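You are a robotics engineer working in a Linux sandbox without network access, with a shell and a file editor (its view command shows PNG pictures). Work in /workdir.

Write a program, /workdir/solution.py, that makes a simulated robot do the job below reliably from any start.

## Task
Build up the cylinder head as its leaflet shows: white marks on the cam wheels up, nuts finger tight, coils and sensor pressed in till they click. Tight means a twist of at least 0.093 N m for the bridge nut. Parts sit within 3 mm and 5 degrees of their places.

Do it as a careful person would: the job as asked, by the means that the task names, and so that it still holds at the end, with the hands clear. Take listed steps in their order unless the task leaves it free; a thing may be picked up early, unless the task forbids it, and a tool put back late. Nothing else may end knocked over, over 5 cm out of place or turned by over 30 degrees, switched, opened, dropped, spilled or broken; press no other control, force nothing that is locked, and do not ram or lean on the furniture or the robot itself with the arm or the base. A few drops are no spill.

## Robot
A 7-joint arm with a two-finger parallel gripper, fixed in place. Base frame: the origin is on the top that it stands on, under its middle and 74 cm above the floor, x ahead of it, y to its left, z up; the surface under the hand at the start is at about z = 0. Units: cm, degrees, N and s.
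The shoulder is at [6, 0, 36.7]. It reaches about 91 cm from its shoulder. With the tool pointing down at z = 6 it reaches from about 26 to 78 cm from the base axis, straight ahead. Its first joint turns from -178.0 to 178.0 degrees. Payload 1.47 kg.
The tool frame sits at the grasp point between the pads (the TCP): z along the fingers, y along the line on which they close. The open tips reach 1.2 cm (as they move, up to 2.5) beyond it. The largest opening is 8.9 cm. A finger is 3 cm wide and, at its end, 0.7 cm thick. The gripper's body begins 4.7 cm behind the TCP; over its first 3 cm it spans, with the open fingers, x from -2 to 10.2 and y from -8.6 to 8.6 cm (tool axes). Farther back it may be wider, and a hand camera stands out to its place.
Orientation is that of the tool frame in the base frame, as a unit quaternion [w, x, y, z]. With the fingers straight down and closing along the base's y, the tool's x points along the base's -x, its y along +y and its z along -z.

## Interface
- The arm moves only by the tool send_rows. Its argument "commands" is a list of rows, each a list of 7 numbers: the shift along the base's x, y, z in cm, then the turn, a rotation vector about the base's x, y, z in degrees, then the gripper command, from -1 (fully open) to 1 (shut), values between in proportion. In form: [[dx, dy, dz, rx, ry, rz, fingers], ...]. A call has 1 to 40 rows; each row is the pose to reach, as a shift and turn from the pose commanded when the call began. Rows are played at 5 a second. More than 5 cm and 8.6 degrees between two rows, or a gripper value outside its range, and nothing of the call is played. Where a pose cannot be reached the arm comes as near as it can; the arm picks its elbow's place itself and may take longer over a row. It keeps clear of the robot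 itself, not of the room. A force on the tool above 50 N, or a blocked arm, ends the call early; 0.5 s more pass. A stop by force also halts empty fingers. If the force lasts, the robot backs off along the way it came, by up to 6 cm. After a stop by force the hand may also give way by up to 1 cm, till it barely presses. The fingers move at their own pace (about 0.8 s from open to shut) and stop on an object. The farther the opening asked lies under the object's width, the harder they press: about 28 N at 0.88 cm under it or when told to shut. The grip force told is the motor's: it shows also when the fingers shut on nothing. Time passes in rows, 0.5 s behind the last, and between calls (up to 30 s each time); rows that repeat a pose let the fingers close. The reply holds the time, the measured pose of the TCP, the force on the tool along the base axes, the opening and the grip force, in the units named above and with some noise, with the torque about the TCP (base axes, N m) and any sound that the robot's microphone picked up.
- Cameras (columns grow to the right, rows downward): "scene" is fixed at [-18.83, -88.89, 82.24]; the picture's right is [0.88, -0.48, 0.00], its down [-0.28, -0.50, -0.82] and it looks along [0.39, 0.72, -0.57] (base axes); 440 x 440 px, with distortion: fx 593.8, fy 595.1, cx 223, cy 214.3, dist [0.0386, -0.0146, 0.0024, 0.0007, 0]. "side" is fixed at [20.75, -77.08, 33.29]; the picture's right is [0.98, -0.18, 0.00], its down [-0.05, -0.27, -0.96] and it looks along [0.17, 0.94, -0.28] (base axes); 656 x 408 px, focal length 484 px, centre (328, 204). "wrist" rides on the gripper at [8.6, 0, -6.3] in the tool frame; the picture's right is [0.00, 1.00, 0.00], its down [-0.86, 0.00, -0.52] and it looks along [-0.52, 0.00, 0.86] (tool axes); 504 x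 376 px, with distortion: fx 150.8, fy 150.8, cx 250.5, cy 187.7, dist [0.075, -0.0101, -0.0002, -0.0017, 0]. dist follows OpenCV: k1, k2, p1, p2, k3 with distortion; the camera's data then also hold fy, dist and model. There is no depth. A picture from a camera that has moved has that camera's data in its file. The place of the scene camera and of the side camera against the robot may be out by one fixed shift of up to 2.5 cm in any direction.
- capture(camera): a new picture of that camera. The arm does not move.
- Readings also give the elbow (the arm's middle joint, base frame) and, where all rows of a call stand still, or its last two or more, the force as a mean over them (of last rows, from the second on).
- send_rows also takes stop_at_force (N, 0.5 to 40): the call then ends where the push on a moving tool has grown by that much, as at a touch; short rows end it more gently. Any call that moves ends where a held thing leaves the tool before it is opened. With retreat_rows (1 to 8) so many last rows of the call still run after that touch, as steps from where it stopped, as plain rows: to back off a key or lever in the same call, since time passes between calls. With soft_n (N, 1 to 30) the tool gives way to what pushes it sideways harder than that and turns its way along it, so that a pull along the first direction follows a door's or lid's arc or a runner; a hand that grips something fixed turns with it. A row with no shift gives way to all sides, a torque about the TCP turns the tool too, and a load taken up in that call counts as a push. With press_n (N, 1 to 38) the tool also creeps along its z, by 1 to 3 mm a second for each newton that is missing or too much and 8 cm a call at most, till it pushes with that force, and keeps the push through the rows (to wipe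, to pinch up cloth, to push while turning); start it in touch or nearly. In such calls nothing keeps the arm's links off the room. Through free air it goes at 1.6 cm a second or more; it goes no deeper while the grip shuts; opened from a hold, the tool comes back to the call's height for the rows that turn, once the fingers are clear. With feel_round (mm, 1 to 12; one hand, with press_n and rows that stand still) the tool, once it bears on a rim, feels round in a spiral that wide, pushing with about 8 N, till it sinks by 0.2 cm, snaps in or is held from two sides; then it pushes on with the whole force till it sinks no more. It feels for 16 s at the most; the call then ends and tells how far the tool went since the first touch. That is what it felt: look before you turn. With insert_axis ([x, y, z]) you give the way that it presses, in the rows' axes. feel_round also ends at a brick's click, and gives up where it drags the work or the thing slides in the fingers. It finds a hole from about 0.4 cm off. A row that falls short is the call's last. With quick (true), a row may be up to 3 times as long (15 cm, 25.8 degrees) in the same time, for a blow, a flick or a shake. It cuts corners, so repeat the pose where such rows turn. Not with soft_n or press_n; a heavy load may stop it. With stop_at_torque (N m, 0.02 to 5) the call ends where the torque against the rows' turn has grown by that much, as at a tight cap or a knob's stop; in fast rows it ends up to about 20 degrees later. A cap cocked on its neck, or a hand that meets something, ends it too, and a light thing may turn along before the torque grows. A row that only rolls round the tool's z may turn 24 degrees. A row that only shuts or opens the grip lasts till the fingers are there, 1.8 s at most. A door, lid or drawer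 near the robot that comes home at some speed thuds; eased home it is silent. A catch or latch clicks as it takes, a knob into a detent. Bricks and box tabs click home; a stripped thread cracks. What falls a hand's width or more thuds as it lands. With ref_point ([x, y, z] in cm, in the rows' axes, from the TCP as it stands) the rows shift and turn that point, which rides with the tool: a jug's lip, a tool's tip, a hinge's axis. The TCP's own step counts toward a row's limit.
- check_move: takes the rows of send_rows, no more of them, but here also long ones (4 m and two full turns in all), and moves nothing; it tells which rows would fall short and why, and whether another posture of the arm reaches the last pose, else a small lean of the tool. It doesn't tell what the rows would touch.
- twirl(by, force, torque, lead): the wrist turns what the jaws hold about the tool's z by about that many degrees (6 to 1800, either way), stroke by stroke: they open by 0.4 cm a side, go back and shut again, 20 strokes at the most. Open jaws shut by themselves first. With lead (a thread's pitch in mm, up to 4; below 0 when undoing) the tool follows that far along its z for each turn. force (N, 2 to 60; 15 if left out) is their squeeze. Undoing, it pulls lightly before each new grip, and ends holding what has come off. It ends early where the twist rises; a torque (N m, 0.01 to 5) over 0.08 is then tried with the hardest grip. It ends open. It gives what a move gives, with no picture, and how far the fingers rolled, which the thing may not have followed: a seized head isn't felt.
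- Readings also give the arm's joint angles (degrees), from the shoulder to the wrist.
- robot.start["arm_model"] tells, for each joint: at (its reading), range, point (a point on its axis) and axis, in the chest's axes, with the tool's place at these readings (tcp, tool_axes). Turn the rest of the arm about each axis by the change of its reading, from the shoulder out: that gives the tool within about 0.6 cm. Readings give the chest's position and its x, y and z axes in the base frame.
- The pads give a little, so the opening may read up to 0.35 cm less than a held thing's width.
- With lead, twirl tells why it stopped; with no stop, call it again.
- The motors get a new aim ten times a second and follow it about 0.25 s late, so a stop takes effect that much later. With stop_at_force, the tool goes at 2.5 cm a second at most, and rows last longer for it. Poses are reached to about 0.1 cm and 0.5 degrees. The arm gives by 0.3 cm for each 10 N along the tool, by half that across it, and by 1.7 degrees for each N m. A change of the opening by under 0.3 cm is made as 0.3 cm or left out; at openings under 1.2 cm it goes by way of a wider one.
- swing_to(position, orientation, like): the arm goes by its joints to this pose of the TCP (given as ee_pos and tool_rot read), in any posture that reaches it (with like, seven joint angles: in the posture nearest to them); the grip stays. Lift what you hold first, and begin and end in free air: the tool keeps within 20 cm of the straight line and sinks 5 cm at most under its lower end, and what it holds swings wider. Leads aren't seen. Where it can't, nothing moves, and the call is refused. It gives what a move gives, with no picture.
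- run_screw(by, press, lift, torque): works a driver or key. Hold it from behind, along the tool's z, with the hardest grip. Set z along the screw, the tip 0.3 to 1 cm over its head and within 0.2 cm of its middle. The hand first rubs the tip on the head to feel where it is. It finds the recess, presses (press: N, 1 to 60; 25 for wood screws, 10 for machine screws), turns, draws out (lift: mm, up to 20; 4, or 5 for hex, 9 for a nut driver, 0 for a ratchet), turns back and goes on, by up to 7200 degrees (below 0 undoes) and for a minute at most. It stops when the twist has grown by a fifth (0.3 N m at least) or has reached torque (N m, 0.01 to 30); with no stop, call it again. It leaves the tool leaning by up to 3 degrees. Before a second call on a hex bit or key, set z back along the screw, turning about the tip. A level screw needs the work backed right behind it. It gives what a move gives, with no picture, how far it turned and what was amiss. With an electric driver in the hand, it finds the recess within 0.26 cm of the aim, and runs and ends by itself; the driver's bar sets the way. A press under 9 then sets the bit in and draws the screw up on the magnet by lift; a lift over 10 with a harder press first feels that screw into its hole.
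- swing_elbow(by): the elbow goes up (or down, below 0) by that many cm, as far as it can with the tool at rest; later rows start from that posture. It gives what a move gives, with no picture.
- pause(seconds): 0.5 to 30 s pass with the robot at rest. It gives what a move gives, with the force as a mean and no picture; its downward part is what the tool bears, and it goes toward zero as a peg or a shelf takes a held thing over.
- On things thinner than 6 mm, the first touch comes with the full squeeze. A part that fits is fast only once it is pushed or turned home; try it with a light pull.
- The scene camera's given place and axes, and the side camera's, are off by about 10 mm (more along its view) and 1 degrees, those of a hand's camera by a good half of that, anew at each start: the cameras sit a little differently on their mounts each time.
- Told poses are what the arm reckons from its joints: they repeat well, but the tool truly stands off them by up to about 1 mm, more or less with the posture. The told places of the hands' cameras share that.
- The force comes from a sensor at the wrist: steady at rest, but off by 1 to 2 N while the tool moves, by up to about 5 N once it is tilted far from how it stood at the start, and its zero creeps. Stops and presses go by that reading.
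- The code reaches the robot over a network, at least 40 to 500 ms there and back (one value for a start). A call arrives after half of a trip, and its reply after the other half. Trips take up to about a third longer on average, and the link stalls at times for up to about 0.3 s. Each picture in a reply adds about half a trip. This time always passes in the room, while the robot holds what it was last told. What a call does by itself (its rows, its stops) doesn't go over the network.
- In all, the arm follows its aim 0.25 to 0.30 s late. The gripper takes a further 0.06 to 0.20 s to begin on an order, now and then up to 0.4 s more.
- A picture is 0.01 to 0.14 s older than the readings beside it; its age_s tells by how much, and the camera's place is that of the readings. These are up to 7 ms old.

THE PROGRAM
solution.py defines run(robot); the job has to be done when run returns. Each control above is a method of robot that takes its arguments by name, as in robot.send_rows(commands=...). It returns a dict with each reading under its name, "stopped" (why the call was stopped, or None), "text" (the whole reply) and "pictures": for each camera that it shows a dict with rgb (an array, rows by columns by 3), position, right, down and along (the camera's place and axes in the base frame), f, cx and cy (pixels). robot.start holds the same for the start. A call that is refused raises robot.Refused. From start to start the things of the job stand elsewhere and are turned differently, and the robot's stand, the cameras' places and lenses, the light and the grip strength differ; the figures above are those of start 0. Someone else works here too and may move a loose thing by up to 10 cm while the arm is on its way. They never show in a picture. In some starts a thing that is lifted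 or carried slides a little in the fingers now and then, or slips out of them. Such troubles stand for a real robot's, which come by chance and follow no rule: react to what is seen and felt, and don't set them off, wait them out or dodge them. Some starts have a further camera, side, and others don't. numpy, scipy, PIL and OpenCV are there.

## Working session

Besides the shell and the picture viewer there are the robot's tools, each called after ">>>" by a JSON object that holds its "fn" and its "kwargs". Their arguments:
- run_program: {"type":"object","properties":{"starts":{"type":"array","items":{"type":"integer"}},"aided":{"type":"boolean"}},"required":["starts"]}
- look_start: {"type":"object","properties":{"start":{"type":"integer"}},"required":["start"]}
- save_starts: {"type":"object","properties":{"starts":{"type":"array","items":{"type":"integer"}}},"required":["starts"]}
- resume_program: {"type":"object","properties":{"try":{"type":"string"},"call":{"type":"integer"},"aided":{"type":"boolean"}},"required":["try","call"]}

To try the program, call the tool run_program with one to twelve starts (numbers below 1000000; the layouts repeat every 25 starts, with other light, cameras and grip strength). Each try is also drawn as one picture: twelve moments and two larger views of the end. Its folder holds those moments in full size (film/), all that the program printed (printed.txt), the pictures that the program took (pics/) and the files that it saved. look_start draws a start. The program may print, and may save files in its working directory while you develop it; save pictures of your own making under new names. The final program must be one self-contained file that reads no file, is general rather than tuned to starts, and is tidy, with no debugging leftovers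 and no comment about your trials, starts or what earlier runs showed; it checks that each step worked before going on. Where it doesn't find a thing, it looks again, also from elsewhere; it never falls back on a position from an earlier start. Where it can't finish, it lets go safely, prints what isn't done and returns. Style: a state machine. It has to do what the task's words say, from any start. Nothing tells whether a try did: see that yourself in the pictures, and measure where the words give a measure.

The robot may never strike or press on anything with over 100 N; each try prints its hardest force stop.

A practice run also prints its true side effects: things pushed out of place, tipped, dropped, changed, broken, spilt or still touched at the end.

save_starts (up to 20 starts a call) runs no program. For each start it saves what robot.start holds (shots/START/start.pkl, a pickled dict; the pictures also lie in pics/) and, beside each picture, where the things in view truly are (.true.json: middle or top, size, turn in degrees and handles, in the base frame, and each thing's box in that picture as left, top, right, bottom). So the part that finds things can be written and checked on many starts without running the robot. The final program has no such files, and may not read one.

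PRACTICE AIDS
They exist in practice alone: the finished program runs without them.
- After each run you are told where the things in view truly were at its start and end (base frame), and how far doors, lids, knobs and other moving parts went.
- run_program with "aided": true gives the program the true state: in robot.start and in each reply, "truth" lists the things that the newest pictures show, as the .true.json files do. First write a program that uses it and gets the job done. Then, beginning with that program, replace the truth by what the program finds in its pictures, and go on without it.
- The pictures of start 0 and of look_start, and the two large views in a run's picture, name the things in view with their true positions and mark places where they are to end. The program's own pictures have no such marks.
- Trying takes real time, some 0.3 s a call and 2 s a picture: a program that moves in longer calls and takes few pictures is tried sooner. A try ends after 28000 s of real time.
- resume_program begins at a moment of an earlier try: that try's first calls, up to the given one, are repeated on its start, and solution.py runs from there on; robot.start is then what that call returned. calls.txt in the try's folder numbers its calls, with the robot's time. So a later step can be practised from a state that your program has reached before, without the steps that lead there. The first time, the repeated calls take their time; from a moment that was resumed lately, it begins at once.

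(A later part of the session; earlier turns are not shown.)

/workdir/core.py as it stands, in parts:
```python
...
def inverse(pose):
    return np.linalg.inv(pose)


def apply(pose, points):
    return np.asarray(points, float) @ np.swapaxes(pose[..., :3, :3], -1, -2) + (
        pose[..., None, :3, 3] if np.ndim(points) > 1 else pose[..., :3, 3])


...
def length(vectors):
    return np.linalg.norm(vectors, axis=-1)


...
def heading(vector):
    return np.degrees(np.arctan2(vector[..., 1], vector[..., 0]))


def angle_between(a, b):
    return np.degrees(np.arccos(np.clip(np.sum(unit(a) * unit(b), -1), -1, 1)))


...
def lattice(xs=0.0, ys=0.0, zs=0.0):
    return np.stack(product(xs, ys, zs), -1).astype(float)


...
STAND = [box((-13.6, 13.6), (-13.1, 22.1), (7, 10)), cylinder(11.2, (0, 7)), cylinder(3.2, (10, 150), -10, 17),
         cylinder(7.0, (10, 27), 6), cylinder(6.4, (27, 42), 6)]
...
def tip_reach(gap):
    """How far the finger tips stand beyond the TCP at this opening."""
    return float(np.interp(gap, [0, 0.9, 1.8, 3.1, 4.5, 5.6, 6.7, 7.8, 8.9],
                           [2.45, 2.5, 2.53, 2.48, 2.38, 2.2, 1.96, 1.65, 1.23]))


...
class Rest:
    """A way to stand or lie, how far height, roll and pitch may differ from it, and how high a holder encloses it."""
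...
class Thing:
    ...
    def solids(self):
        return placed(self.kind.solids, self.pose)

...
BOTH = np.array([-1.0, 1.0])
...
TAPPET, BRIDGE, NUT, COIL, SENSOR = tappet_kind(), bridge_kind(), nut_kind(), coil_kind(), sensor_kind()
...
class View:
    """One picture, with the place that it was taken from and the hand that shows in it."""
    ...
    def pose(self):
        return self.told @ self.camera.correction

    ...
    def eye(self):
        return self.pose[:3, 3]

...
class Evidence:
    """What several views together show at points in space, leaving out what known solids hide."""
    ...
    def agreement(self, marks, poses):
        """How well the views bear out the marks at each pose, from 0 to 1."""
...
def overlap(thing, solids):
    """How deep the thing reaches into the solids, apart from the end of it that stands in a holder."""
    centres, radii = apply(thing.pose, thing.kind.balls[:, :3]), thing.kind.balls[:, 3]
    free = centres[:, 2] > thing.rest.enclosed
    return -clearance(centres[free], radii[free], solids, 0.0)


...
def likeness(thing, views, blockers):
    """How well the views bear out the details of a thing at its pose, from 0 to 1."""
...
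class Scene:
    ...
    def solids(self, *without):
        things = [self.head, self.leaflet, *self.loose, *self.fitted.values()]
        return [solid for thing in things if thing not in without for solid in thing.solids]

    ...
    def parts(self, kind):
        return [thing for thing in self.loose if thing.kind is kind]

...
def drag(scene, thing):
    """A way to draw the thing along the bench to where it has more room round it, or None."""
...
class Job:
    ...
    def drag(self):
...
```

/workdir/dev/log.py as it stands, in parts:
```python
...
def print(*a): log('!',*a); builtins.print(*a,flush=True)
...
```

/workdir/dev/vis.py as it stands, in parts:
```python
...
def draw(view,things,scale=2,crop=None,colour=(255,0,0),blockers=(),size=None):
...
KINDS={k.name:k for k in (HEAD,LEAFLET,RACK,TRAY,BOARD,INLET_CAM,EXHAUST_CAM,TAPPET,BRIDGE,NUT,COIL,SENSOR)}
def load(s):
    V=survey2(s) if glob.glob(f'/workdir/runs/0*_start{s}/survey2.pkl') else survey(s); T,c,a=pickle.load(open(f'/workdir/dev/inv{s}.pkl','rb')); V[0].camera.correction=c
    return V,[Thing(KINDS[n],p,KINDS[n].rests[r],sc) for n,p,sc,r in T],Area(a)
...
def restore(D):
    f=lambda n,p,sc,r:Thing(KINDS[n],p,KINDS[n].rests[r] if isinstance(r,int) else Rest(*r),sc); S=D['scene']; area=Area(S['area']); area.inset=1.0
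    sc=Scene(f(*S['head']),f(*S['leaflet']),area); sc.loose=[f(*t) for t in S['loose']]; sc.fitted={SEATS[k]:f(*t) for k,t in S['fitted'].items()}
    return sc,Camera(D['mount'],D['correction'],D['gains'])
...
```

```bash
cd /workdir; cat src/30_things.py; grep -n -A45 'hand ref' runs/033_start80/log.txt | tail -5; grep -n -E '^!|plan|touch|dragged|examined|stopped|heard' runs/033_start80/log.txt | tail -42 | cut -c1-200
```

```text
# ---------------------------------------------------------------------------------------------------------
# The things on the bench
# ---------------------------------------------------------------------------------------------------------

Colour = Enum("Colour", "BENCH PINE GREY DULL DARK WHITE RED BLUE GREEN ORANGE")


@dataclass
class Mark:
    """Points, in a thing's frame, that show a colour in every picture or, if not `present`, never do.

    `share` is the part of them that can be seen at a time.
    """
    colour: Colour
    points: np.ndarray
    present: bool = True
    share: float = 1.0


@dataclass(eq=False)
class Rest:
    """A way to stand or lie, how far height, roll and pitch may differ from it, and how high a holder encloses it."""
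    pose: np.ndarray
    slack: tuple = (0.0, 0.0, 0.0)
    enclosed: float = 0.0


@dataclass(eq=False)
class Kind:
    """What a thing is like. `outlines` are the edges that show in pictures, `grain` the size of its marks.

    The first of its `rests` is the way that it is put down on the bench; `upsets` are further ways that it may
    lie in after a fall. `flanks` are edges that only show then, and `detail` holds those that tell the ways apart.
    """
    name: str
    solids: list
    outlines: list
    marks: list
    grain: float
    rests: tuple = (Rest(np.eye(4)),)
    upsets: tuple = ()
    flanks: tuple = ()
    detail: "Kind" = None

    @cached_property
    def balls(self):
        return balls_of(self.solids)

    @cached_property
    def middle(self):
        ends = np.array([solid.pose[:3, 3] + side * solid.extent for solid in self.solids for side in BOTH])
        return (ends.min(0) + ends.max(0)) / 2

    @cached_property
    def size(self):
        """How far it reaches from its middle."""
        return np.max(length(self.balls[:, :3] - self.middle) + self.balls[:, 3])

    @cached_property
    def is_round(self):
        return all(solid.round and length(solid.pose[:2, 3]) < 1e-6 for solid in self.solids)


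@dataclass(eq=False)
class Thing:
    kind: Kind
    pose: np.ndarray
    rest: Rest = None
    score: float = 0.0
    examined: bool = False

    @property
    def solids(self):
        return placed(self.kind.solids, self.pose)

    @property
    def middle(self):
        return apply(self.pose, self.kind.middle)


BOTH = np.array([-1.0, 1.0])


def frame_points(x, y, z, step):
    """Points on a level rectangle round the z axis."""
    return np.r_[lattice(spread(-x, x, step), BOTH * y, z), lattice(BOTH * x, spread(-y, y, step)[1:-1], z)]


def lying(height, pitch=0.0):
    """The pose of a round part whose z axis lies along the bench, its origin at that height."""
    return shift(0, 0, height) @ turn(Y, 90.0 - pitch)


def flipped(height):
    """The pose of a part of that height that is turned upside down."""
    return shift(0, 0, height) @ turn(X, 180.0)


# The head's frame: origin on the bench under the deck's middle, x toward the sensor's boss, y toward "EX".
BORES = lattice([-6.1, -2.3, 2.3, 6.1], BOTH * 4.2, 7.0)
WELLS = lattice(BOTH * 4.2, 0, 7.0)
STUDS = lattice(BOTH * 9.6, BOTH * 6.63, 12.5)
BOSS = np.array([12.9, 0.0, 8.2])


def head_kind():
    deck = box((-10.55, 10.55), (-7.85, 7.85), (0, 7))
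    walls = [box(BOTH + end * 9.57, ys, (7, 9.6)) for end in BOTH for ys in ((-7.75, -5.43), (-3, 3), (5.43, 7.75))]
    saddles = [box(BOTH + end * 9.57, (-7, 7), (7, 8.4)) for end in BOTH]
    studs = [cylinder(0.37, (9.6, z), x, y) for x, y, z in STUDS]
    boss = cylinder(1.6, (4.5, BOSS[2]), BOSS[0])
    flanks = [box((-11, 11), (-7.85, 7.85), (0, 6.6)), box((-7.5, 7.5), (-9.6, 9.6), (1.5, 5.5))]
    holes = ([circle(1.43, z, x, y) for x, y, z in BORES] + [circle(1.05, z, x, y) for x, y, z in WELLS]
             + [circle(radius, 7, 0, y) for y in BOTH * 6.45 for radius in (1.07, 0.6)]
             + [circle(radius, BOSS[2], BOSS[0]) for radius in (1.6, 0.93)])
    marks = [Mark(Colour.GREY, np.r_[lattice(0, 0, 4), frame_points(9.3, 6.5, 4, 5)]),
             Mark(Colour.GREY, np.r_[frame_points(12.5, 10.5, 7, 6), frame_points(6, 4, 12, 6)], False),
             Mark(Colour.GREY, np.r_[frame_points(9.6, 7, 6.5, 4), lattice(BOTH * 9.6, [-6.6, 0, 6.6], 9)]),
             Mark(Colour.GREY, lattice([12.3, 13.5], BOTH * 0.6, 7.5))]
    return Kind("cylinder head", [deck, *walls, *saddles, *studs, boss, *flanks], walls + studs + holes, marks, 1.5)


def leaflet_kind():
    """Its frame: origin at the middle of its foot, x toward the reader."""
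    lean = turn(Y, -30.0)
    sheet = box((-0.3, 0), (-21, 21), (0, 30.3)).at(lean)
    marks = [Mark(Colour.WHITE, apply(lean, lattice(0, [0, -18, -9, 9, 18], [2, 14, 27]))),
             Mark(Colour.BENCH, np.r_[lattice(2.5, spread(-20, 20, 5)), lattice([-2, -6], BOTH * 24)]),
             Mark(Colour.WHITE, apply(lean, lattice(0, spread(-19.5, 19.5, 5), 1.2)))]
    prop = [box((-20, -6), (-21, 21), (0, 9)), box((-20, -11), (-21, 21), (9, 18))]
    return Kind("leaflet", [sheet, *prop], [sheet], marks, 2.0)


def slab_kind(name, x, y, z):
    slab = box((-x, x), (-y, y), (0, z))
    marks = [Mark(Colour.PINE, np.r_[lattice(0, 0, z / 2), frame_points(x - 0.9, y - 0.9, z - 0.3, 4)]),
             Mark(Colour.PINE, lattice(spread(-x, x, 4), BOTH * (y + 1.5), z), False),
             Mark(Colour.PINE, lattice(BOTH * (x + 1.5), spread(-y, y, 3), z), False)]
    return Kind(name, [slab], [slab], marks, 1.2)


def rack_kind():
    spine = box((-9.5, 9.5), (-2.05, 2.05), (0, 0.8))
    bars = [box(BOTH * 0.8 + end * 9.57, ys, (0, z)) for end in BOTH
            for ys, z in (((-7, 7), 2.7), ((-7, -5.9), 4), ((-3.3, 3.3), 4), ((5.9, 7), 4))]
    outlines = [spine] + [box(BOTH * 0.8 + end * 9.57, (-7, 7), (0, 4)) for end in BOTH]
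    marks = [Mark(Colour.PINE, lattice([0, -6, -3, 3, 6], [0, -1.2, 1.2], 0.6)),
             Mark(Colour.PINE, lattice(BOTH * 9.57, [-6.4, -2.2, 0, 2.2, 6.4], 3.2)),
             Mark(Colour.PINE, np.r_[lattice(spread(-6, 6, 3), BOTH * 3.5, 0.8), frame_points(12, 9, 3, 6)], False)]
    return Kind("camshaft rack", [spine, *bars], outlines, marks, 1.0)


def tappet_kind():
    body = cylinder(1.4, (0, 2.6))
    marks = [Mark(Colour.GREY, np.r_[lattice(0, 0, 2.6), ring(0.95, 2.6, 6)]), Mark(Colour.GREY, ring(2.1, 2.6), False)]
    rests, upsets = [Rest(shift()), Rest(shift(z=1.0), enclosed=1.5)], [Rest(lying(1.4)), Rest(flipped(2.6))]
    rims = [circle(1.39, 2.67), circle(1.15, 2.67), circle(1.36, 0.05), circle(1.17, 0)]
    return Kind("tappet", [body], rims, marks, 0.5, rests, upsets, [cylinder(1.4, (0.1, 2.5))])


def camshaft_kind(name, colour):
    """Its frame: x along the shaft from the wheel to the tail, z toward the white mark."""
    lobes = [-4.0, -0.25, 4.4, 8.25]
    faces = (-12.05, -11.05)
    wheel, bolt, white_mark = rod(3.1, faces), rod(0.85, (-12.7, -12)), box((-12.17, -10.93), BOTH * 0.34, (1.9, 3.33))
    holes = [rod(0.42, (x, x), 0, -1.93).at(turn(X, angle)) for x in faces for angle in np.arange(0.0, 360, 72)]
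    detail = Kind("cam wheel", [rod(2.95, faces), white_mark, bolt], [white_mark, *holes],
                  [Mark(Colour.GREY, lattice([-12.15, -10.95], 0, [2.3, 2.7, 3.1]), share=0.6)], 0.4)
    shaft = ([rod(1.6, BOTH * 0.15 + x) for x in (-8.9, -6.1)] + [rod(1.5, BOTH * 0.65 + x) for x in lobes]
             + [rod(1.18, (-8.9, -6.1)), rod(1.18, (10.55, 12.7)), rod(1.02, (-11.1, 10.6))])
    noses = [rod(0.85, BOTH * 0.65 + x, 1.35 * side) for x, side in zip(lobes, (1, 1, -1, -1))]
    marks = [Mark(colour, apply(shift(-11.55) @ turn(Y, 90.0), np.roll(ring(2.3, 0, 10), -2, 0))),
             Mark(Colour.GREY, lattice(spread(-8, 12, 2))),
             Mark(Colour.GREY, np.r_[lattice([-2.1, 2.1, 6.3, 11], BOTH * 2.2), lattice(14.2, [-1, 0, 1])], False)]
    rests = [Rest(shift(z=2.3) @ turn(Y, 4.5), (0.3, 10, 2)), Rest(shift(z=4.0), (0.3, 10, 2)),
             Rest(shift(z=4.2) @ turn(Y, -5.0), (1.5, 10, 7))]
    upsets = [Rest(rests[0].pose @ turn(X, roll), (0.4, 15, 3)) for roll in np.arange(30.0, 360, 30)]
    return Kind(name, [wheel, *shaft, *noses], [wheel, white_mark, *shaft, *noses], marks, 0.8, rests, upsets, detail=detail)


def bridge_kind():
    parts = [box((-5.55, 5.55), (-0.98, 0.98), (0, 2.15))] + [cylinder(1.03, (0, 2.15), end * 6.63) for end in BOTH]
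    holes = [circle(0.43, 2.15, end * 6.63) for end in BOTH]
    marks = [Mark(Colour.GREY, lattice([0, -1.8, 1.8, -3.6, 3.6, -5.4, 5.4], 0, 1.8)),
             Mark(Colour.GREY, lattice(spread(-6, 6, 3), BOTH * 2.2, 2.1), False),
             Mark(Colour.GREY, lattice(BOTH * 7.1, BOTH * 0.4, 1.9)),
             Mark(Colour.GREY, lattice(BOTH * 8.8, [-1, 0, 1], 2.1), False)]
    chord = box(BOTH * 0.3, (0, 0), (1.18, 1.18))
    arches = [chord.at(shift(x, y) @ turn(Y, angle)) for x, y, angle in zip(*product(BOTH * 4.2, BOTH * 0.98, spread(-68, 68, 28)))]
    upsets = [Rest(shift(z=0.98) @ turn(X, 90.0)), Rest(flipped(2.15))]
    return Kind("bridge", parts, parts + holes, marks, 0.8, upsets=upsets, detail=Kind("arches", parts, arches, [], 0.6))


def nut_kind():
    parts = [cylinder(0.83, (0, 0.25)), cylinder(0.69, (0.25, 1.35))]
    marks = [Mark(Colour.DARK, np.r_[lattice(0, 0, 0.65), ring(0.35, 0.65, 4)]), Mark(Colour.DARK, ring(1.6, 0.9), False),
             Mark(Colour.GREY, ring(1.8, 0.9), False)]
    upsets = [Rest(lying(0.82, -7.0), (0.05, 0, 4)), Rest(flipped(1.35))]
    return Kind("nut", parts, [*parts, circle(0.4, 1.35), circle(0.4, 0)], marks, 0.4, upsets=upsets)


def coil_kind():
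    """Its frame, like the sensor's: origin at the tip, z along the body."""
    parts = [cylinder(1.0, (0, 2.6)), cylinder(1.0, (2.6, 9.75)), cylinder(1.43, (9.75, 12.45)), cylinder(0.8, (12.45, 13.6)),
             cylinder(1.5, (10.1, 10.78))]
    marks = [Mark(Colour.DULL, lattice(0, 0, [11.7, 0.7, 1.3, 1.9]), share=0.8),
             Mark(Colour.ORANGE, ring(1.45, 10.45, 12), share=0.25),
             Mark(Colour.GREY, lattice(0, 0, [*spread(3.5, 9, 1.2), 11.7, 12.9]), share=0.55),
             Mark(Colour.GREY, lattice(0, BOTH * 2.1, [1, 4, 7]), False)]
    rests = [Rest(lying(0.95, 3.3), (0.5, 0, 6)), Rest(shift()), Rest(shift(z=1.0), (0.6, 1, 1), 3.6)]
    return Kind("coil", parts, parts, marks, 0.7, rests)


def sensor_kind():
    parts = [cylinder(0.8, (0, 2.4)), cylinder(1.3, (2.4, 4.3)), cylinder(0.8, (4.3, 5.5)), cylinder(0.85, (1.53, 1.88))]
    marks = [Mark(Colour.GREEN, np.r_[lattice(0, 0, [3.4, 4.8]), ring(0.7, 3.4, 4)]), Mark(Colour.GREY, lattice(0, 0, [0.4, 0.8])),
             Mark(Colour.GREEN, np.r_[lattice(0, 0, [0.3, 6.6]), lattice(0, BOTH * 2.1, 3.4)], False)]
    rests = [Rest(lying(1.3), (0.2, 0, 8)), Rest(lying(2.6), (0.5, 0, 12)), Rest(shift()), Rest(shift(z=1.2), (0.3, 1, 1), 3.6)]
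    return Kind("sensor", parts, parts, marks, 0.5, rests)


HEAD, LEAFLET, RACK = head_kind(), leaflet_kind(), rack_kind()
TRAY, BOARD = slab_kind("tappet tray", 12.0, 5.8, 1.5), slab_kind("coil board", 10.5, 3.4, 3.6)
INLET_CAM, EXHAUST_CAM = camshaft_kind("inlet camshaft", Colour.BLUE), camshaft_kind("exhaust camshaft", Colour.RED)
CAMS = INLET_CAM, EXHAUST_CAM
TAPPET, BRIDGE, NUT, COIL, SENSOR = tappet_kind(), bridge_kind(), nut_kind(), coil_kind(), sensor_kind()

# How many there are of each loose thing, in the order of looking for them, and the score from which a find counts.
STOCK = {TRAY: (1, 0.5), BOARD: (1, 0.5), RACK: (1, 0.45), INLET_CAM: (1, 0.45), EXHAUST_CAM: (1, 0.45), SENSOR: (1, 0.47),
         COIL: (2, 0.5), BRIDGE: (2, 0.62), TAPPET: (8, 0.52), NUT: (4, 0.66)}


@dataclass(eq=False)
class Seat:
    """A part's place in the head's frame.

    The part can first touch the head `entry` above that pose, and is let go when it is at most `release` above it.
    """
    kind: Kind
    pose: np.ndarray
    entry: float
    release: float = 0.0

    @property
    def clicks(self):
        return self.kind in (COIL, SENSOR)


SEATS = ([Seat(TAPPET, shift(x, y, 5.4), 1.6, 0.6) for x, y, _ in BORES]
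         + [Seat(INLET_CAM, shift(-2.07, -4.2, 9.6), 1.8), Seat(EXHAUST_CAM, shift(-2.07, 4.2, 9.6), 1.8)]
         + [Seat(BRIDGE, shift(x, 0, 9.6) @ turn(Z, 90.0), 2.9) for x in BOTH * 9.6]
         + [Seat(NUT, shift(x, y, 11.7), 0.8, 0.8) for x, y, _ in STUDS[[0, 3, 1, 2]]]
         + [Seat(COIL, shift(x, y, 2.7), 4.3, 0.3) for x, y, _ in WELLS] + [Seat(SENSOR, shift(BOSS[0], 0, 5.8), 2.4, 0.5)])
295-! drag: the bridge was not felt
296-RECOVER #941 t1377 cpu83 m208
297-CHOOSE #946 t1384 cpu83 m208
298-SEARCH #946 t1384 cpu83 m208
299-  scene 5 tap:0.90 coi:0.80 cam:0.71 inl:1.00 exh:1.00 sen:0.69 coi:0.78 bri:0.53 tap:1.00 nut:0.73
159:  plan 8 inlet camshaft [29.9 60.9 2.27]  1.64 w 2.04 lean 6 0
162:! pick: the inlet camshaft lies differently
165:  plan 8 inlet camshaft [29.8 60.9 2.27]  1.87 w 2.04 lean 16 0
175:! insert: the inlet camshaft slid in the fingers
195:  plan 9 exhaust camshaft [42.9 68.1 4.09]  2.31 w 3.70 lean 33 33
222:  plan 10 bridge [17.05 53.4 1.07]  0.76 w 2.00 lean 0 0
228:    ['heard: thud'] send_rows 683
229:    stopped send_rows 683 stopped in row 4: the held thing left the tool; the commanded pose is now the measured one [17.19 53.4 12.88] 0.00
230:! pick: the arm was stopped: stopped in row 4: the held thing left the tool; the commanded pose is now the measured one
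238:  examined bridge 5 tilt 180.00 score 0.14 [21.6 57.1 1.07] T[-8.25 5.33 0.03]t180
239:! examine: what looked like a bridge is none
247:  examined bridge 3 tilt 175.09 score 0.72 [47.1 45.0 1.43] T[-33.8 17.44 -0.33]t180
249:  plan 10 bridge [13.94 73.2 1.07]  2.97 w 2.00 lean 15 15
262:  felt round 0.09 [-0.08 -0.18] [-1.00 0.40 1.30] stopped in row 6: it sank and bears again, or is held from two sides; the commanded pose is now the measured one
271:  plan drag bridge [47.1 45.0 1.43] [-6.47 2.68 0.00] 50
274:! drag: the bridge lies differently
277:  plan drag bridge [46.9 44.9 1.41] [-6.47 2.68 0.00] 50
281:! drag: the bridge was not felt
289:  examined bridge 4 tilt 3.82 score 0.74 [47.1 44.7 1.46] T[-19.11 -5.16 9.24]t0
291:  plan drag bridge [47.1 44.7 1.46] [-4.00 0.00 0.00] 50
295:! drag: the bridge was not felt
303:  examined bridge 4 tilt 174.85 score 0.80 [47.1 44.1 1.43] T[-19.11 -4.60 9.27]t0
305:  plan drag bridge [47.1 44.1 1.43] [-6.47 2.68 0.00] 50
308:! drag: the bridge lies differently
311:  plan drag bridge [46.9 43.4 1.41] [-4.95 4.95 0.00] 50
315:  touch [-0.08 -0.05 -0.07] [0.10 0.20 -0.80]
316:  dragged [-4.68 4.86 -2.92] [2.10 -2.60 5.60] None
317:! drag: the bridge was drawn out, to be gripped
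325:  examined bridge 3 tilt 176.12 score 0.76 [47.6 30.1 1.59] T[-19.62 9.38 9.11]t0
327:! choose: the bridge cannot be taken to its seat
335:  examined bridge 3 tilt 171.00 score 0.71 [47.9 18.19 1.11] T[-19.85 21.3 9.59]t0
337:! choose: the bridge cannot be taken to its seat
348:  examined bridge 0 tilt 171.14 score 0.61 [47.1 45.0 1.48] T[-19.08 -5.51 9.22]t0
350:  plan drag bridge [47.1 45.0 1.48] [-6.47 2.68 0.00] 50
353:! drag: the bridge lies differently
356:  plan drag bridge [46.9 44.1 1.48] [-6.47 2.68 0.00] 50
360:  touch [-0.05 0.13 0.03] [-0.90 0.30 -0.40]
361:  dragged [-6.19 2.84 -2.97] [1.60 -3.70 7.90] None
362:! drag: the bridge was drawn out, to be gripped
370:  examined bridge 3 tilt 176.45 score 0.80 [47.4 45.1 0.55] T[-19.42 -5.62 10.15]t0
372:! choose: the bridge cannot be taken to its seat
374:! Not done: not fitted: bridge, nut, nut, nut, nut, coil, coil, sensor
```

```bash
cd /workdir; sed -n 222,250p runs/033_start80/log.txt | cut -c1-200; ls runs/033_start80/{views,exam}*.pkl | tr '\n' ' '; cat src/55_search.py src/57_examine.py
```

```text
  plan 10 bridge [17.05 53.4 1.07]  0.76 w 2.00 lean 0 0
PICK #665 t947 cpu55 m208
  confirm 0.86 0.98 [17.07 53.4 1.08] [0.02 -0.02 0.00] T[-0.07 -0.00 0.02]t0
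  confirm 0.83 0.99 [17.10 53.4 1.08] [0.03 -0.02 0.00] T[-0.10 0.02 0.02]t0
  shut 1.99 2.00 [-0.01 -0.06 0.03] [0.00 0.40 -0.40]
  hand ref 680 0.73 1.99 T[-0.13 -0.01 0.02]t0
    ['heard: thud'] send_rows 683
    stopped send_rows 683 stopped in row 4: the held thing left the tool; the commanded pose is now the measured one [17.19 53.4 12.88] 0.00
! pick: the arm was stopped: stopped in row 4: the held thing left the tool; the commanded pose is now the measured one
RECOVER #683 t974 cpu55 m208
CHOOSE #686 t977 cpu55 m208
SEARCH #686 t977 cpu55 m208
  scene 5 tap:0.90 coi:0.80 cam:0.71 inl:1.00 exh:1.00 sen:0.69 coi:0.78 bri:0.78 tap:1.00 nut:0.73
CHOOSE #702 t999 cpu56 m208
EXAMINE #702 t999 cpu56 m208
  first 90.00 0.12 [-0.00 0.00 -0.09]
  examined bridge 5 tilt 180.00 score 0.14 [21.6 57.1 1.07] T[-8.25 5.33 0.03]t180
! examine: what looked like a bridge is none
RECOVER #743 t1072 cpu58 m208
CHOOSE #745 t1074 cpu58 m208
SEARCH #745 t1074 cpu58 m208
  scene 13 tap:0.90 coi:0.80 cam:0.71 inl:1.00 exh:1.00 sen:0.69 coi:0.78 bri:0.34 tap:1.00 nut:0.73
CHOOSE #771 t1107 cpu60 m208
EXAMINE #771 t1107 cpu60 m208
  first 178.63 0.30 [-0.09 -0.17 0.44]
  examined bridge 3 tilt 175.09 score 0.72 [47.1 45.0 1.43] T[-33.8 17.44 -0.33]t180
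CHOOSE #798 t1152 cpu64 m208
  plan 10 bridge [13.94 73.2 1.07]  2.97 w 2.00 lean 15 15
PICK #798 t1152 cpu65 m208
runs/033_start80/exam1062.pkl runs/033_start80/exam1104.pkl runs/033_start80/exam1152.pkl runs/033_start80/exam1219.pkl runs/033_start80/exam743.pkl runs/033_start80/exam798.pkl runs/033_start80/exam930.pkl runs/033_start80/exam997.pkl runs/033_start80/views1037.pkl runs/033_start80/views1080.pkl runs/033_start80/views1125.pkl runs/033_start80/views1152.pkl runs/033_start80/views1193.pkl runs/033_start80/views702.pkl runs/033_start80/views771.pkl runs/033_start80/views88.pkl runs/033_start80/views895.pkl runs/033_start80/views963.pkl 

# ---------------------------------------------------------------------------------------------------------
# Finding things by their colours
# ---------------------------------------------------------------------------------------------------------

class Evidence:
    """What several views together show at points in space, leaving out what known solids hide."""

    def __init__(self, views, solids):
        self.views, self.solids = views, []
        self.depths = [view.depths([solid.grown(0.25) for solid in view.hand]) for view in views]
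        self.cover(solids)

    def cover(self, solids):
        self.solids += solids
        grown = [solid.grown(0.25) for solid in solids]
        self.depths = [np.minimum(depths, view.depths(grown)) for view, depths in zip(self.views, self.depths)]

    def shows(self, colour, points, unseen=0.5):
        """How surely the points show the colour, from 0 to 1."""
        weights = np.full(points.shape[:-1], 6e-5)
        total = unseen * weights
        for view, depths in zip(self.views, self.depths):
            local = view.local(points).astype(np.float32)
            pixels, distance = view.pixels(local), np.sqrt(np.einsum("...i,...i", local, local))
            inside = view.inside(pixels)
            column, row = np.moveaxis((pixels * inside[..., None] + 0.5).astype(np.int32), -1, 0)
            weight = (inside & (distance < depths[row // 2, column // 2])) / distance ** 2
            total, weights = total + weight * view.colours[colour][row, column] / 255, weights + weight
        return total / weights

    def agreement(self, marks, poses):
        """How well the views bear out the marks at each pose, from 0 to 1."""
        scores = np.ones(len(poses))
        for mark in marks:
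            shown = self.shows(mark.colour, apply(poses, mark.points), 0.25 * mark.share).mean(-1)
            scores *= np.minimum(shown / mark.share, 1) if mark.present else 1 - shown
        return scores ** (1 / len(marks))


def apart(points, scores, distance, count):
    """Indices of the best points, no two of them nearer than the distance."""
    left, chosen = np.argsort(-scores), []
    while len(left) and len(chosen) < count:
        chosen.append(left[0])
        left = left[length(points[left] - points[left[0]]) > distance]
    return np.array(chosen, int)


def rough_poses(kind, rest, evidence, area, count):
    """The poses, in one way of resting, that agree best with the views on a coarse grid over the area."""
    anchor = apply(rest.pose, kind.marks[0].points[0])
    spots = area.spots(kind.grain) + anchor[2] * Z
    shown = evidence.shows(kind.marks[0].colour, spots, 0.0)
    spots = spots[np.argsort(-shown)[:min(np.sum(shown > 0.35), 1500)]]
    radius = max(length(apply(rest.pose, mark.points)[:, :2] - anchor[:2]).max() for mark in kind.marks)
    yaws = spread(0, 360, np.degrees(1.6 * kind.grain / radius))[:-1] if radius > 3 else [0.0]
    poses = moved(turn(Z, yaws) @ moved(rest.pose, -anchor), spots[:, None]).reshape(-1, 4, 4)
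    scores = np.ones(len(poses))
    for mark in kind.marks:
        thinned = Mark(mark.colour, mark.points[::len(poses) * len(mark.points) // 200000 + 1], mark.present, mark.share)
        scores *= evidence.agreement([thinned], poses) + 0.02
        kept = np.argsort(-scores)[:max(len(poses) // 4, 3000)]
        poses, scores = poses[kept], scores[kept]
    ends = apply(poses, np.array([mark.points[-1] for mark in kind.marks])).reshape(len(poses), 3 * len(kind.marks))
    return poses[apart(ends, scores, 4 * kind.grain, count)], radius


def lying_axis(thing):
    return thing.pose[:3, 2] if thing.kind.is_round and abs(thing.pose[2, 2]) < 0.9 else thing.pose[:3, 0]


def level_frame(thing):
    """A frame at the thing's middle: z up, x along the way that the thing lies."""
    return shift(*thing.middle) @ turn(Z, heading(lying_axis(thing)))


def settle(thing, solids):
    """Lays a thing that leans on nothing just as it has to rest on the bench, since pictures tell its height less well."""
    kind, frame = thing.kind, level_frame(thing)
    resting = min((Thing(kind, rest.pose) for rest in (*kind.rests, *kind.upsets)),
                  key=lambda other: abs(other.middle[2] - thing.middle[2]) + 4 * abs(other.pose[2, 2] - thing.pose[2, 2]))
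    rise, pitch = resting.middle[2] - thing.middle[2], angle_between(lying_axis(resting), Z) - angle_between(lying_axis(thing), Z)
    if rise > -0.5 and abs(pitch) < 6 and ball_room(thing.pose, kind.balls, solids) > 0.5:
        thing.pose = frame @ shift(z=rise) @ turn(Y, pitch) @ inverse(frame) @ thing.pose


def polish(thing, evidence, radius):
    """Moves the thing to where its marks agree best with the views, and tells how well they do."""
    kind, random, frame = thing.kind, np.random.default_rng(0), level_frame(thing)
    reach = np.r_[2 * kind.grain, 2 * kind.grain, thing.rest.slack, np.degrees(3 * kind.grain / radius)]
    best = np.zeros((1, 6))
    for width in (0.45, 0.25, 0.12):
        tries = np.r_[best, np.clip(best[random.integers(len(best), size=120)] + width * random.normal(size=(120, 6)), -1, 1)]
        poses = frame @ nudge(tries * reach) @ inverse(frame) @ thing.pose
        scores = evidence.agreement(kind.marks, poses) - 0.02 * np.mean(tries[:, 2:5] ** 2, 1)
        best = tries[np.argsort(-scores)[:10]]
    thing.pose = frame @ nudge(best.mean(0) * reach) @ inverse(frame) @ thing.pose
    return scores.max()


def candidates(kind, evidence, area, count):
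    """Things of the kind that the views suggest in the area, with their scores, the likeliest first."""
    found = []
    for rest in kind.rests:
        poses, radius = rough_poses(kind, rest, evidence, area, count)
        for thing in [Thing(kind, pose, rest) for pose in poses[evidence.agreement(kind.marks, poses) > 0.35]]:
            found.append((polish(thing, evidence, radius), thing))
    return sorted(found, key=lambda pair: -pair[0])


class Area:
    """A convex part of the bench, given by points that it holds."""

    def __init__(self, points, margin=0.0):
        around = (np.asarray(points)[:, None, :2] + ring(max(margin, 0.01), 0, 16)[:, :2]).reshape(-1, 2)
        self.hull, self.inset = ConvexHull(around), max(-margin, 0.0)

    def depth(self, points):
        """How far inside its border the points lie."""
        return -(points[..., :2] @ self.hull.equations[:, :2].T + self.hull.equations[:, 2]).max(-1) - self.inset

    def spots(self, step):
        low, high = self.hull.min_bound, self.hull.max_bound
        spots = lattice(spread(low[0], high[0], step), spread(low[1], high[1], step))
        return spots[self.depth(spots) > 0]


def bench_area(evidence):
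    """The part of the bench that the views show within the arm's reach."""
    axis = spread(-100, 100, 1.5)
    spots = lattice(axis + SHOULDER[0], axis)
    wooden = (evidence.shows(Colour.BENCH, spots, 0.0) > 0.6) & (length(spots - SHOULDER * X) < 100)
    wooden = cv2.morphologyEx(wooden.reshape(len(axis), -1).astype(np.uint8), cv2.MORPH_OPEN, np.ones((3, 3), np.uint8))
    return Area(spots[wooden.ravel() > 0], -1.0)


def fit_resting(thing, views, blockers, settled=False):
    """Fits the edges of a thing that rests on the bench; see fit_edges. Once it is `settled`, its height and pitch stay."""
    grain, slack = thing.kind.grain * (1.2 if settled else 1.0), np.multiply(thing.rest.slack, Y if settled else 1)
    yaw = 0.0 if thing.kind.is_round and abs(thing.pose[2, 2]) > 0.9 else np.degrees(2 * grain / thing.kind.size)
    return fit_edges(thing, views, np.r_[grain, grain, slack, yaw], level_frame(thing), blockers)


def overlap(thing, solids):
    """How deep the thing reaches into the solids, apart from the end of it that stands in a holder."""
    centres, radii = apply(thing.pose, thing.kind.balls[:, :3]), thing.kind.balls[:, 3]
    free = centres[:, 2] > thing.rest.enclosed
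    return -clearance(centres[free], radii[free], solids, 0.0)


def find(kind, evidence, area, count=1):
    """Up to `count` things of the kind that both colours and edges bear out; each gets its `score`."""
    likely, found = [], []
    for colours, thing in candidates(kind, evidence, area, count + 3):
        if colours > 0.5 and len(likely) < 2 * count + 4 and overlap(thing, evidence.solids) < 0.9:
            edges = fit_resting(thing, evidence.views, evidence.solids) or 0.0
            thing.score = evidence.agreement(kind.marks, thing.pose[None])[0] * (0.5 + 0.5 * edges)
            likely.append(thing)
    for thing in sorted(likely, key=lambda thing: -thing.score):
        if len(found) < count and all(overlap(thing, other.solids) < 0.4 for other in found):
            found.append(thing)
    return found


def share_showing(colour, points, views, blockers, farthest):
    """The share of the points in sight that show the colour, or None if too few of them are in sight."""
    total, count = 0.0, 0
    for view in views:
        near = points[length(points - view.eye) < farthest]
        seen = near[view.sees(near, [solid.grown(0.4) for solid in blockers])]
        total += np.sum(sample(view.colours[colour], view.pixels(view.local(seen)))) / 255 if len(seen) else 0
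        count += len(seen)
    return total / count if count >= len(points) else None


def is_gone(thing, views, blockers):
    """Whether the views show the bare bench where it is thought to be."""
    bare = False
    for mark in [mark for mark in thing.kind.marks if mark.present]:
        own, bench = (share_showing(colour, apply(thing.pose, mark.points), views, blockers, 60 * thing.kind.grain)
                      for colour in (mark.colour, Colour.BENCH))
        if own is not None and own > 0.4 * mark.share:
            return False
        bare |= own is not None and own < 0.25 * mark.share and bench > 0.6
    return bare


def calibrate(head, views, blockers):
    """Fits the head and the camera's correction together, and tells what share of the head's edges is found."""
    camera, rough, results = views[0].camera, head.pose, []
    for depth in (0.0, -1.4, 1.4):
        head.pose, camera.correction = rough, shift(z=depth)
        for scale in (1.0, 0.5):
            edges = fit_edges(head, views, scale * np.array([1.2, 1.2, 0, 0, 0, 3]), None, blockers,
                              scale * np.array([0.8, 0.8, 0.9, 1.4, 1.4, 1.4]))
        results.append((edges or 0.0, head.pose, camera.correction))
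    _, head.pose, camera.correction = max(results, key=lambda result: result[0])
    boss = replace(HEAD, outlines=HEAD.outlines[-2:])
    head.pose = max((head.pose, head.pose @ turn(Z, 180.0)),
                    key=lambda pose: fit_edges(Thing(boss, pose), views, np.zeros(6), None, blockers) or 0.0)
    return fit_edges(head, views, [0.3, 0.3, 0, 0, 0, 0.6], None, blockers, [0.2, 0.2, 0.2, 0.4, 0.4, 0.4]) or 0.0


# ---------------------------------------------------------------------------------------------------------
# Close looks: which way up a part lies, and how a fitted one sits
# ---------------------------------------------------------------------------------------------------------

SHIM_UNEVENNESS = 0.06


def ways_to_lie(thing, solids):
    """Guesses at how a part lies where it was seen: each way up, turned each way, on the bench or on what is there."""
    kind, bearing = thing.kind, heading(level_frame(thing)[:3, 0])
    ground = 20 - min(solid.entry(thing.middle * [1, 1, 0] + 20 * Z, -Z[None])[0] for solid in solids + [BENCH])
    leaning = ball_room(thing.pose, kind.balls, solids) < 0.5
    for height, rest in itertools.product(np.unique([0.0, round(ground, 1)]), [*kind.rests, *kind.upsets]):
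        standing = kind.is_round and abs(rest.pose[2, 2]) > 0.9
        slack = np.add(rest.slack, np.array([0.5, 12 * (standing or not kind.is_round), 12]) * (leaning or height > 0))
        for yaw in np.arange(0.0, 360, 360 if standing else 30 if kind.size < 3.5 else 180):
            pose = turn(Z, bearing + yaw) @ moved(rest.pose, height * Z)
            yield Thing(kind, moved(pose, (thing.middle - apply(pose, kind.middle)) * [1, 1, 0]), replace(rest, slack=slack))


def in_each_view(thing, views, blockers):
    """For each view that shows the thing: the view, the pose that suits it alone best, and the share of edges found."""
    for view in views:
        seen = Thing(thing.kind, thing.pose)
        edges = fit_edges(seen, [view], [0.08, 0.08, 0.08, 0, 0, 0], None, blockers)
        if edges is not None:
            yield view, seen.pose, edges


def likeness(thing, views, blockers):
    """How well the views bear out the details of a thing at its pose, from 0 to 1."""
    detail = Thing(thing.kind.detail or thing.kind, thing.pose)
    edges = np.mean([edges for _, _, edges in in_each_view(detail, views, blockers)] or [0.0])
    for mark in detail.kind.marks if thing.kind.detail else ():
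        shown = share_showing(mark.colour, apply(thing.pose, mark.points), views, blockers, 60) or 0.0
        edges = (edges + min(shown / mark.share, 1)) / 2
    return edges


def unevenness(tappet, face, views, blockers):
    """How unevenly one of a tappet's ends is shaded: its flat shim hardly, its hollow much."""
    disc, found = np.r_[ring(0.9, 0, 16), ring(0.6, 0, 10), ring(0.3, 0, 5)], []
    for view, pose, _ in in_each_view(tappet, views, blockers):
        end = pose @ face
        shown = disc[view.sees(apply(end, disc), blockers)]
        if angle_between(view.eye - end[:3, 3], end[:3, 2]) < 68 and len(shown) > 0.7 * len(disc):
            shades = sample(cv2.blur(view.rgb, (3, 3)), view.pixels(view.local(apply(end, shown)))).mean(-1)
            slope = shown + Z
            found.append(np.std(shades - slope @ np.linalg.lstsq(slope, shades, rcond=None)[0]) / (shades.mean() + 10))
    return np.median(found) if found else SHIM_UNEVENNESS


def as_it_lies(thing, views, solids):
    """The way of lying that the views bear out best, as a thing whose score is its likeness."""
    blockers, tried = STAND + solids, []
    for guess in ways_to_lie(thing, solids):
        tried.append((fit_resting(guess, views, blockers) or 0.0, guess))
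    tried = sorted(tried, key=lambda pair: -pair[0])[:12]
    for _, guess in tried:
        guess.score = likeness(guess, views, blockers)
    best = max(tried, key=lambda pair: pair[0] + 2 * pair[1].score)[1]
    if best.kind is TAPPET:
        top, foot = (unevenness(best, face, views, blockers) for face in (shift(z=2.6), flipped(0.0)))
        log("  ends", top, foot)
        best.pose = best.pose @ flipped(2.6) if top > foot else best.pose
    best.rest = replace(best.rest, slack=np.minimum(best.rest.slack, 0 if best.kind.is_round else 5))
    settle(best, blockers)
    return best


def mark_angle(cam, view, blockers):
    """The angle about a fitted camshaft's axis by which its white mark is off the top; None if the view does not tell."""
    frame, rolls, best, angle = cam.pose @ shift(-11.55), np.arange(-180.0, 180.0, 3.0), 0.45, None
    face = apply(cam.pose @ turn(X, rolls), lattice(-12.15, [-0.3, 0, 0.3], [2.45, 2.6, 2.75])).reshape(-1, 3)
    whiteness = sample(view.rgb, view.pixels(view.local(face))).min(-1) * view.sees(face, blockers)
    whitest = rolls[np.argmax(whiteness.reshape(len(rolls), -1).mean(1) * (1 - np.abs(rolls) / 600))]
    for guess in whitest + np.array([0.0, -9.0, 9.0]):
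        wheel = Thing(cam.kind.detail, cam.pose @ turn(X, guess))
        edges = fit_edges(wheel, [view], [0.25, 0.12, 0.08, 8, 0, 0], frame, blockers) or 0.0
        if edges > best:
            best, angle = edges + 0.03, float(turn_between(frame, wheel.pose) @ frame[:3, 0])
    log("  mark", cam.kind.name[:2], angle, best, log_tilt(cam))
    return angle
```

```bash
cd /workdir/dev; export OMP_NUM_THREADS=1; cat > q1.py <<'E'
from vis import *
def loadD(f):
    D=pickle.load(open(f,'rb')); sc,cam=restore(D); V=[]
    for key in ('views','far'):
        L=[]
        for d in D.get(key,[]):
            p=dict(rgb=d['rgb'],position=d['told'][:3,3],right=d['told'][:3,0],down=d['told'][:3,1],along=d['told'][:3,2],f=d['focal'][0],fy=d['focal'][1],cx=d['centre'][0],cy=d['centre'][1],dist=d['lens'])
            L.append(View(p,cam,d.get('gap',8.9)))
        V.append(L)
    return D,sc,V[0],V[1]
if __name__=='__main__':
    ims=[]
    for f in sys.argv[1:]:
        D,sc,V,far=loadD(f); t=Thing(KINDS[D['kind']],D['seen'])
        print(f,t.middle,Evidence(V,STAND+sc.solids()).agreement(t.kind.marks,t.pose[None]),sc.leaflet.pose[:3,3],heading(sc.leaflet.pose[:3,0]))
        ims+=[cv2.resize(draw(v,[t],1),(420,313)) for v in V[:3]]
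    ims+=[np.zeros_like(ims[0])]*(-len(ims)%3)
    cv2.imwrite('/workdir/v/q1.png',np.vstack([np.hstack(ims[i:i+3]) for i in range(0,len(ims),3)])[...,::-1])
E
python3 q1.py ../runs/033_start80/exam743.pkl ../runs/033_start80/exam798.pkl ../runs/033_start80/exam1104.pkl
```

```text
../runs/033_start80/exam743.pkl [21.55 57.07  1.07] [0.46] [46.67 32.   -0.  ] -178.4500157318469
../runs/033_start80/exam798.pkl [47.11 44.96  1.43] [0.45] [46.67 32.   -0.  ] -178.4500157318469
../runs/033_start80/exam1104.pkl [47.85 18.19  1.11] [0.46] [46.67 32.   -0.  ] -178.4500157318469
```

View /workdir/v/q1.png

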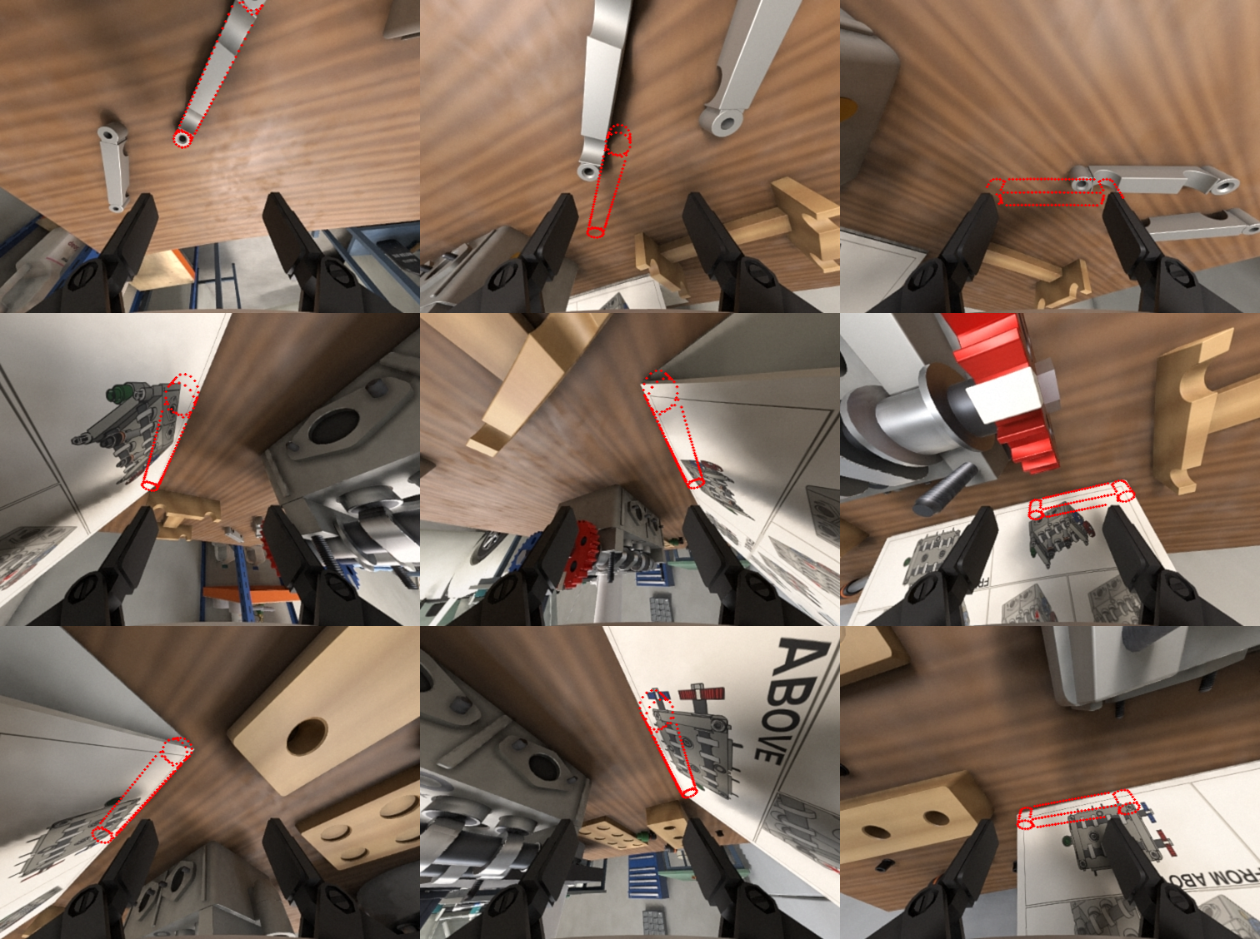

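```bash
cd /workdir/dev; export OMP_NUM_THREADS=1; cat > q2.py <<'E'
from q1 import *
for f in sorted(glob.glob('../runs/0[23]*/exam*.pkl')):
    if 'start77' in f and int(f.split('exam')[1][:-4])>900: continue
    try: D,sc,V,far=loadD(f)
    except Exception as e: continue
    k=KINDS[D['kind']]; t=Thing(k,D['seen'],Rest(np.eye(4)))
    me=min(sc.parts(k),key=lambda o:length(o.pose[:3,3]-D['pose'][:3,3]),default=None); S=STAND+sc.solids(me)
    W=V if len(V)>1 else V+far
    print(f[8:],k.name,len(V),'tilt%.0f'%angle_between(t.pose[:3,2],Z),'col %.2f'%Evidence(W,list(S)).agreement(k.marks,t.pose[None])[0],'lik %.2f'%likeness(t,W,S),'ov %.2f'%overlap(t,S),t.middle)
E
python3 q2.py 2>&1 | awk '{c[$2]++; if ($6<0.75 || $8<0.55 || $10>0.3 || $7<0.75) print} END {for (k in c) print k, c[k]}' | cut -c1-140 | tail -50
cat > q3.py <<'E'
from vis import *
D=pickle.load(open('../runs/033_start77/state829.pkl','rb')); sc,cam=restore(D)
b=sc.parts(BRIDGE)[0]; p=drag(sc,b)
print('bridge',b.middle,heading(b.pose[:3,0]),'offset',p.offset)
T=inverse(b.pose)@p.tool; print(T)
print(apply(T,lattice(BOTH*1.55,BOTH*.7,tip_reach(0))))
print('offset in bridge',p.offset@b.pose[:3,:3])
print(BRIDGE.balls)
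E
python3 q3.py
```

```text
032_start61/exam637.pkl tappet 5 tilt90 col 0.71 lik 0.44 ov -0.00 [ 52.11 -28.05   1.4 ]
032_start62/exam2283.pkl coil 5 tilt87 col 1.00 lik 0.54 ov -0.00 [ 6.78 43.73  1.42]
032_start62/exam687.pkl tappet 5 tilt90 col 0.71 lik 0.36 ov -0.00 [ 2.06 42.96  1.4 ]
032_start66/exam674.pkl inlet camshaft 5 tilt10 col 0.78 lik 0.77 ov -0.00 [30.67 51.81  2.29]
033_start76/exam1801.pkl coil 5 tilt0 col 0.57 lik 0.68 ov -0.00 [ 33.43 -13.38   6.8 ]
033_start80/exam1062.pkl bridge 3 tilt176 col 0.41 lik 0.76 ov 1.07 [47.62 30.12  1.59]
033_start80/exam1104.pkl bridge 3 tilt171 col 0.46 lik 0.71 ov 1.13 [47.85 18.19  1.11]
033_start80/exam1152.pkl bridge 0 tilt171 col 0.44 lik 0.67 ov 1.06 [47.08 45.01  1.48]
033_start80/exam1219.pkl bridge 3 tilt176 col 0.47 lik 0.80 ov 0.75 [47.42 45.12  0.55]
033_start80/exam743.pkl bridge 5 tilt180 col 0.38 lik 0.14 ov -0.00 [21.55 57.07  1.07]
033_start80/exam798.pkl bridge 3 tilt175 col 0.45 lik 0.72 ov 1.03 [47.11 44.96  1.43]
033_start80/exam930.pkl bridge 4 tilt4 col 0.76 lik 0.74 ov 1.03 [47.11 44.66  1.46]
033_start80/exam997.pkl bridge 4 tilt175 col 0.44 lik 0.80 ov 1.01 [47.11 44.1   1.43]
033_start81/exam2054.pkl coil 4 tilt87 col 0.93 lik 0.54 ov -0.00 [43.56 -3.02  1.34]
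033_start82/exam1743.pkl nut 4 tilt97 col 0.60 lik 0.48 ov -0.00 [14.26 42.58  0.74]
033_start82/exam218.pkl tappet 4 tilt178 col 0.55 lik 0.64 ov -0.00 [ 37.62 -23.06   1.45]
033_start82/exam598.pkl tappet 5 tilt90 col 0.64 lik 0.39 ov -0.00 [  5.27 -29.4    1.4 ]
033_start83/exam1651.pkl coil 5 tilt0 col 0.60 lik 0.62 ov -0.00 [ 42.55 -12.48   7.05]
033_start83/exam1790.pkl coil 5 tilt0 col 0.70 lik 0.60 ov -0.00 [ 45.87 -29.77   7.07]
033_start84/exam2469.pkl sensor 2 tilt90 col 0.94 lik 0.54 ov -0.00 [18.65 12.8   1.3 ]
033_start84/exam543.pkl tappet 5 tilt90 col 0.70 lik 0.45 ov -0.00 [ 8.55 33.19  1.4 ]
033_start84/exam641.pkl tappet 5 tilt90 col 0.70 lik 0.49 ov -0.00 [ 1.9  34.15  1.4 ]
tappet 14
nut 5
inlet 1
sensor 3
bridge 18
coil 6
bridge [17.92 11.83  1.07] 34.12766265774548 offset [2.68 6.47 0.  ]
[[ 0.83 -0.36 -0.43  7.43]
 [-0.56 -0.53 -0.63  1.18]
 [ 0.    0.77 -0.64  4.66]
 [ 0.    0.    0.    1.  ]]
[[ 5.35  0.87  2.55]
 [ 4.84  0.12  3.62]
 [ 7.91 -0.87  2.55]
 [ 7.41 -1.61  3.62]]
offset in bridge [5.85 3.85 0.  ]
[[-4.57  0.    0.98  0.98]
 [-4.57  0.    1.17  0.98]
 [-3.26  0.    0.98  0.98]
 [-3.26  0.    1.17  0.98]
 [-1.96  0.    0.98  0.98]
 [-1.96  0.    1.17  0.98]
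 [-0.65  0.    0.98  0.98]
 [-0.65  0.    1.17  0.98]
 [ 0.65  0.    0.98  0.98]
 [ 0.65  0.    1.17  0.98]
 [ 1.96  0.    0.98  0.98]
 [ 1.96  0.    1.17  0.98]
 [ 3.26  0.    0.98  0.98]
 [ 3.26  0.    1.17  0.98]
 [ 4.57  0.    0.98  0.98]
 [ 4.57  0.    1.17  0.98]
 [-6.63  0.    1.03  1.03]
 [-6.63  0.    1.12  1.03]
 [ 6.63  0.    1.03  1.03]
 [ 6.63  0.    1.12  1.03]]
```

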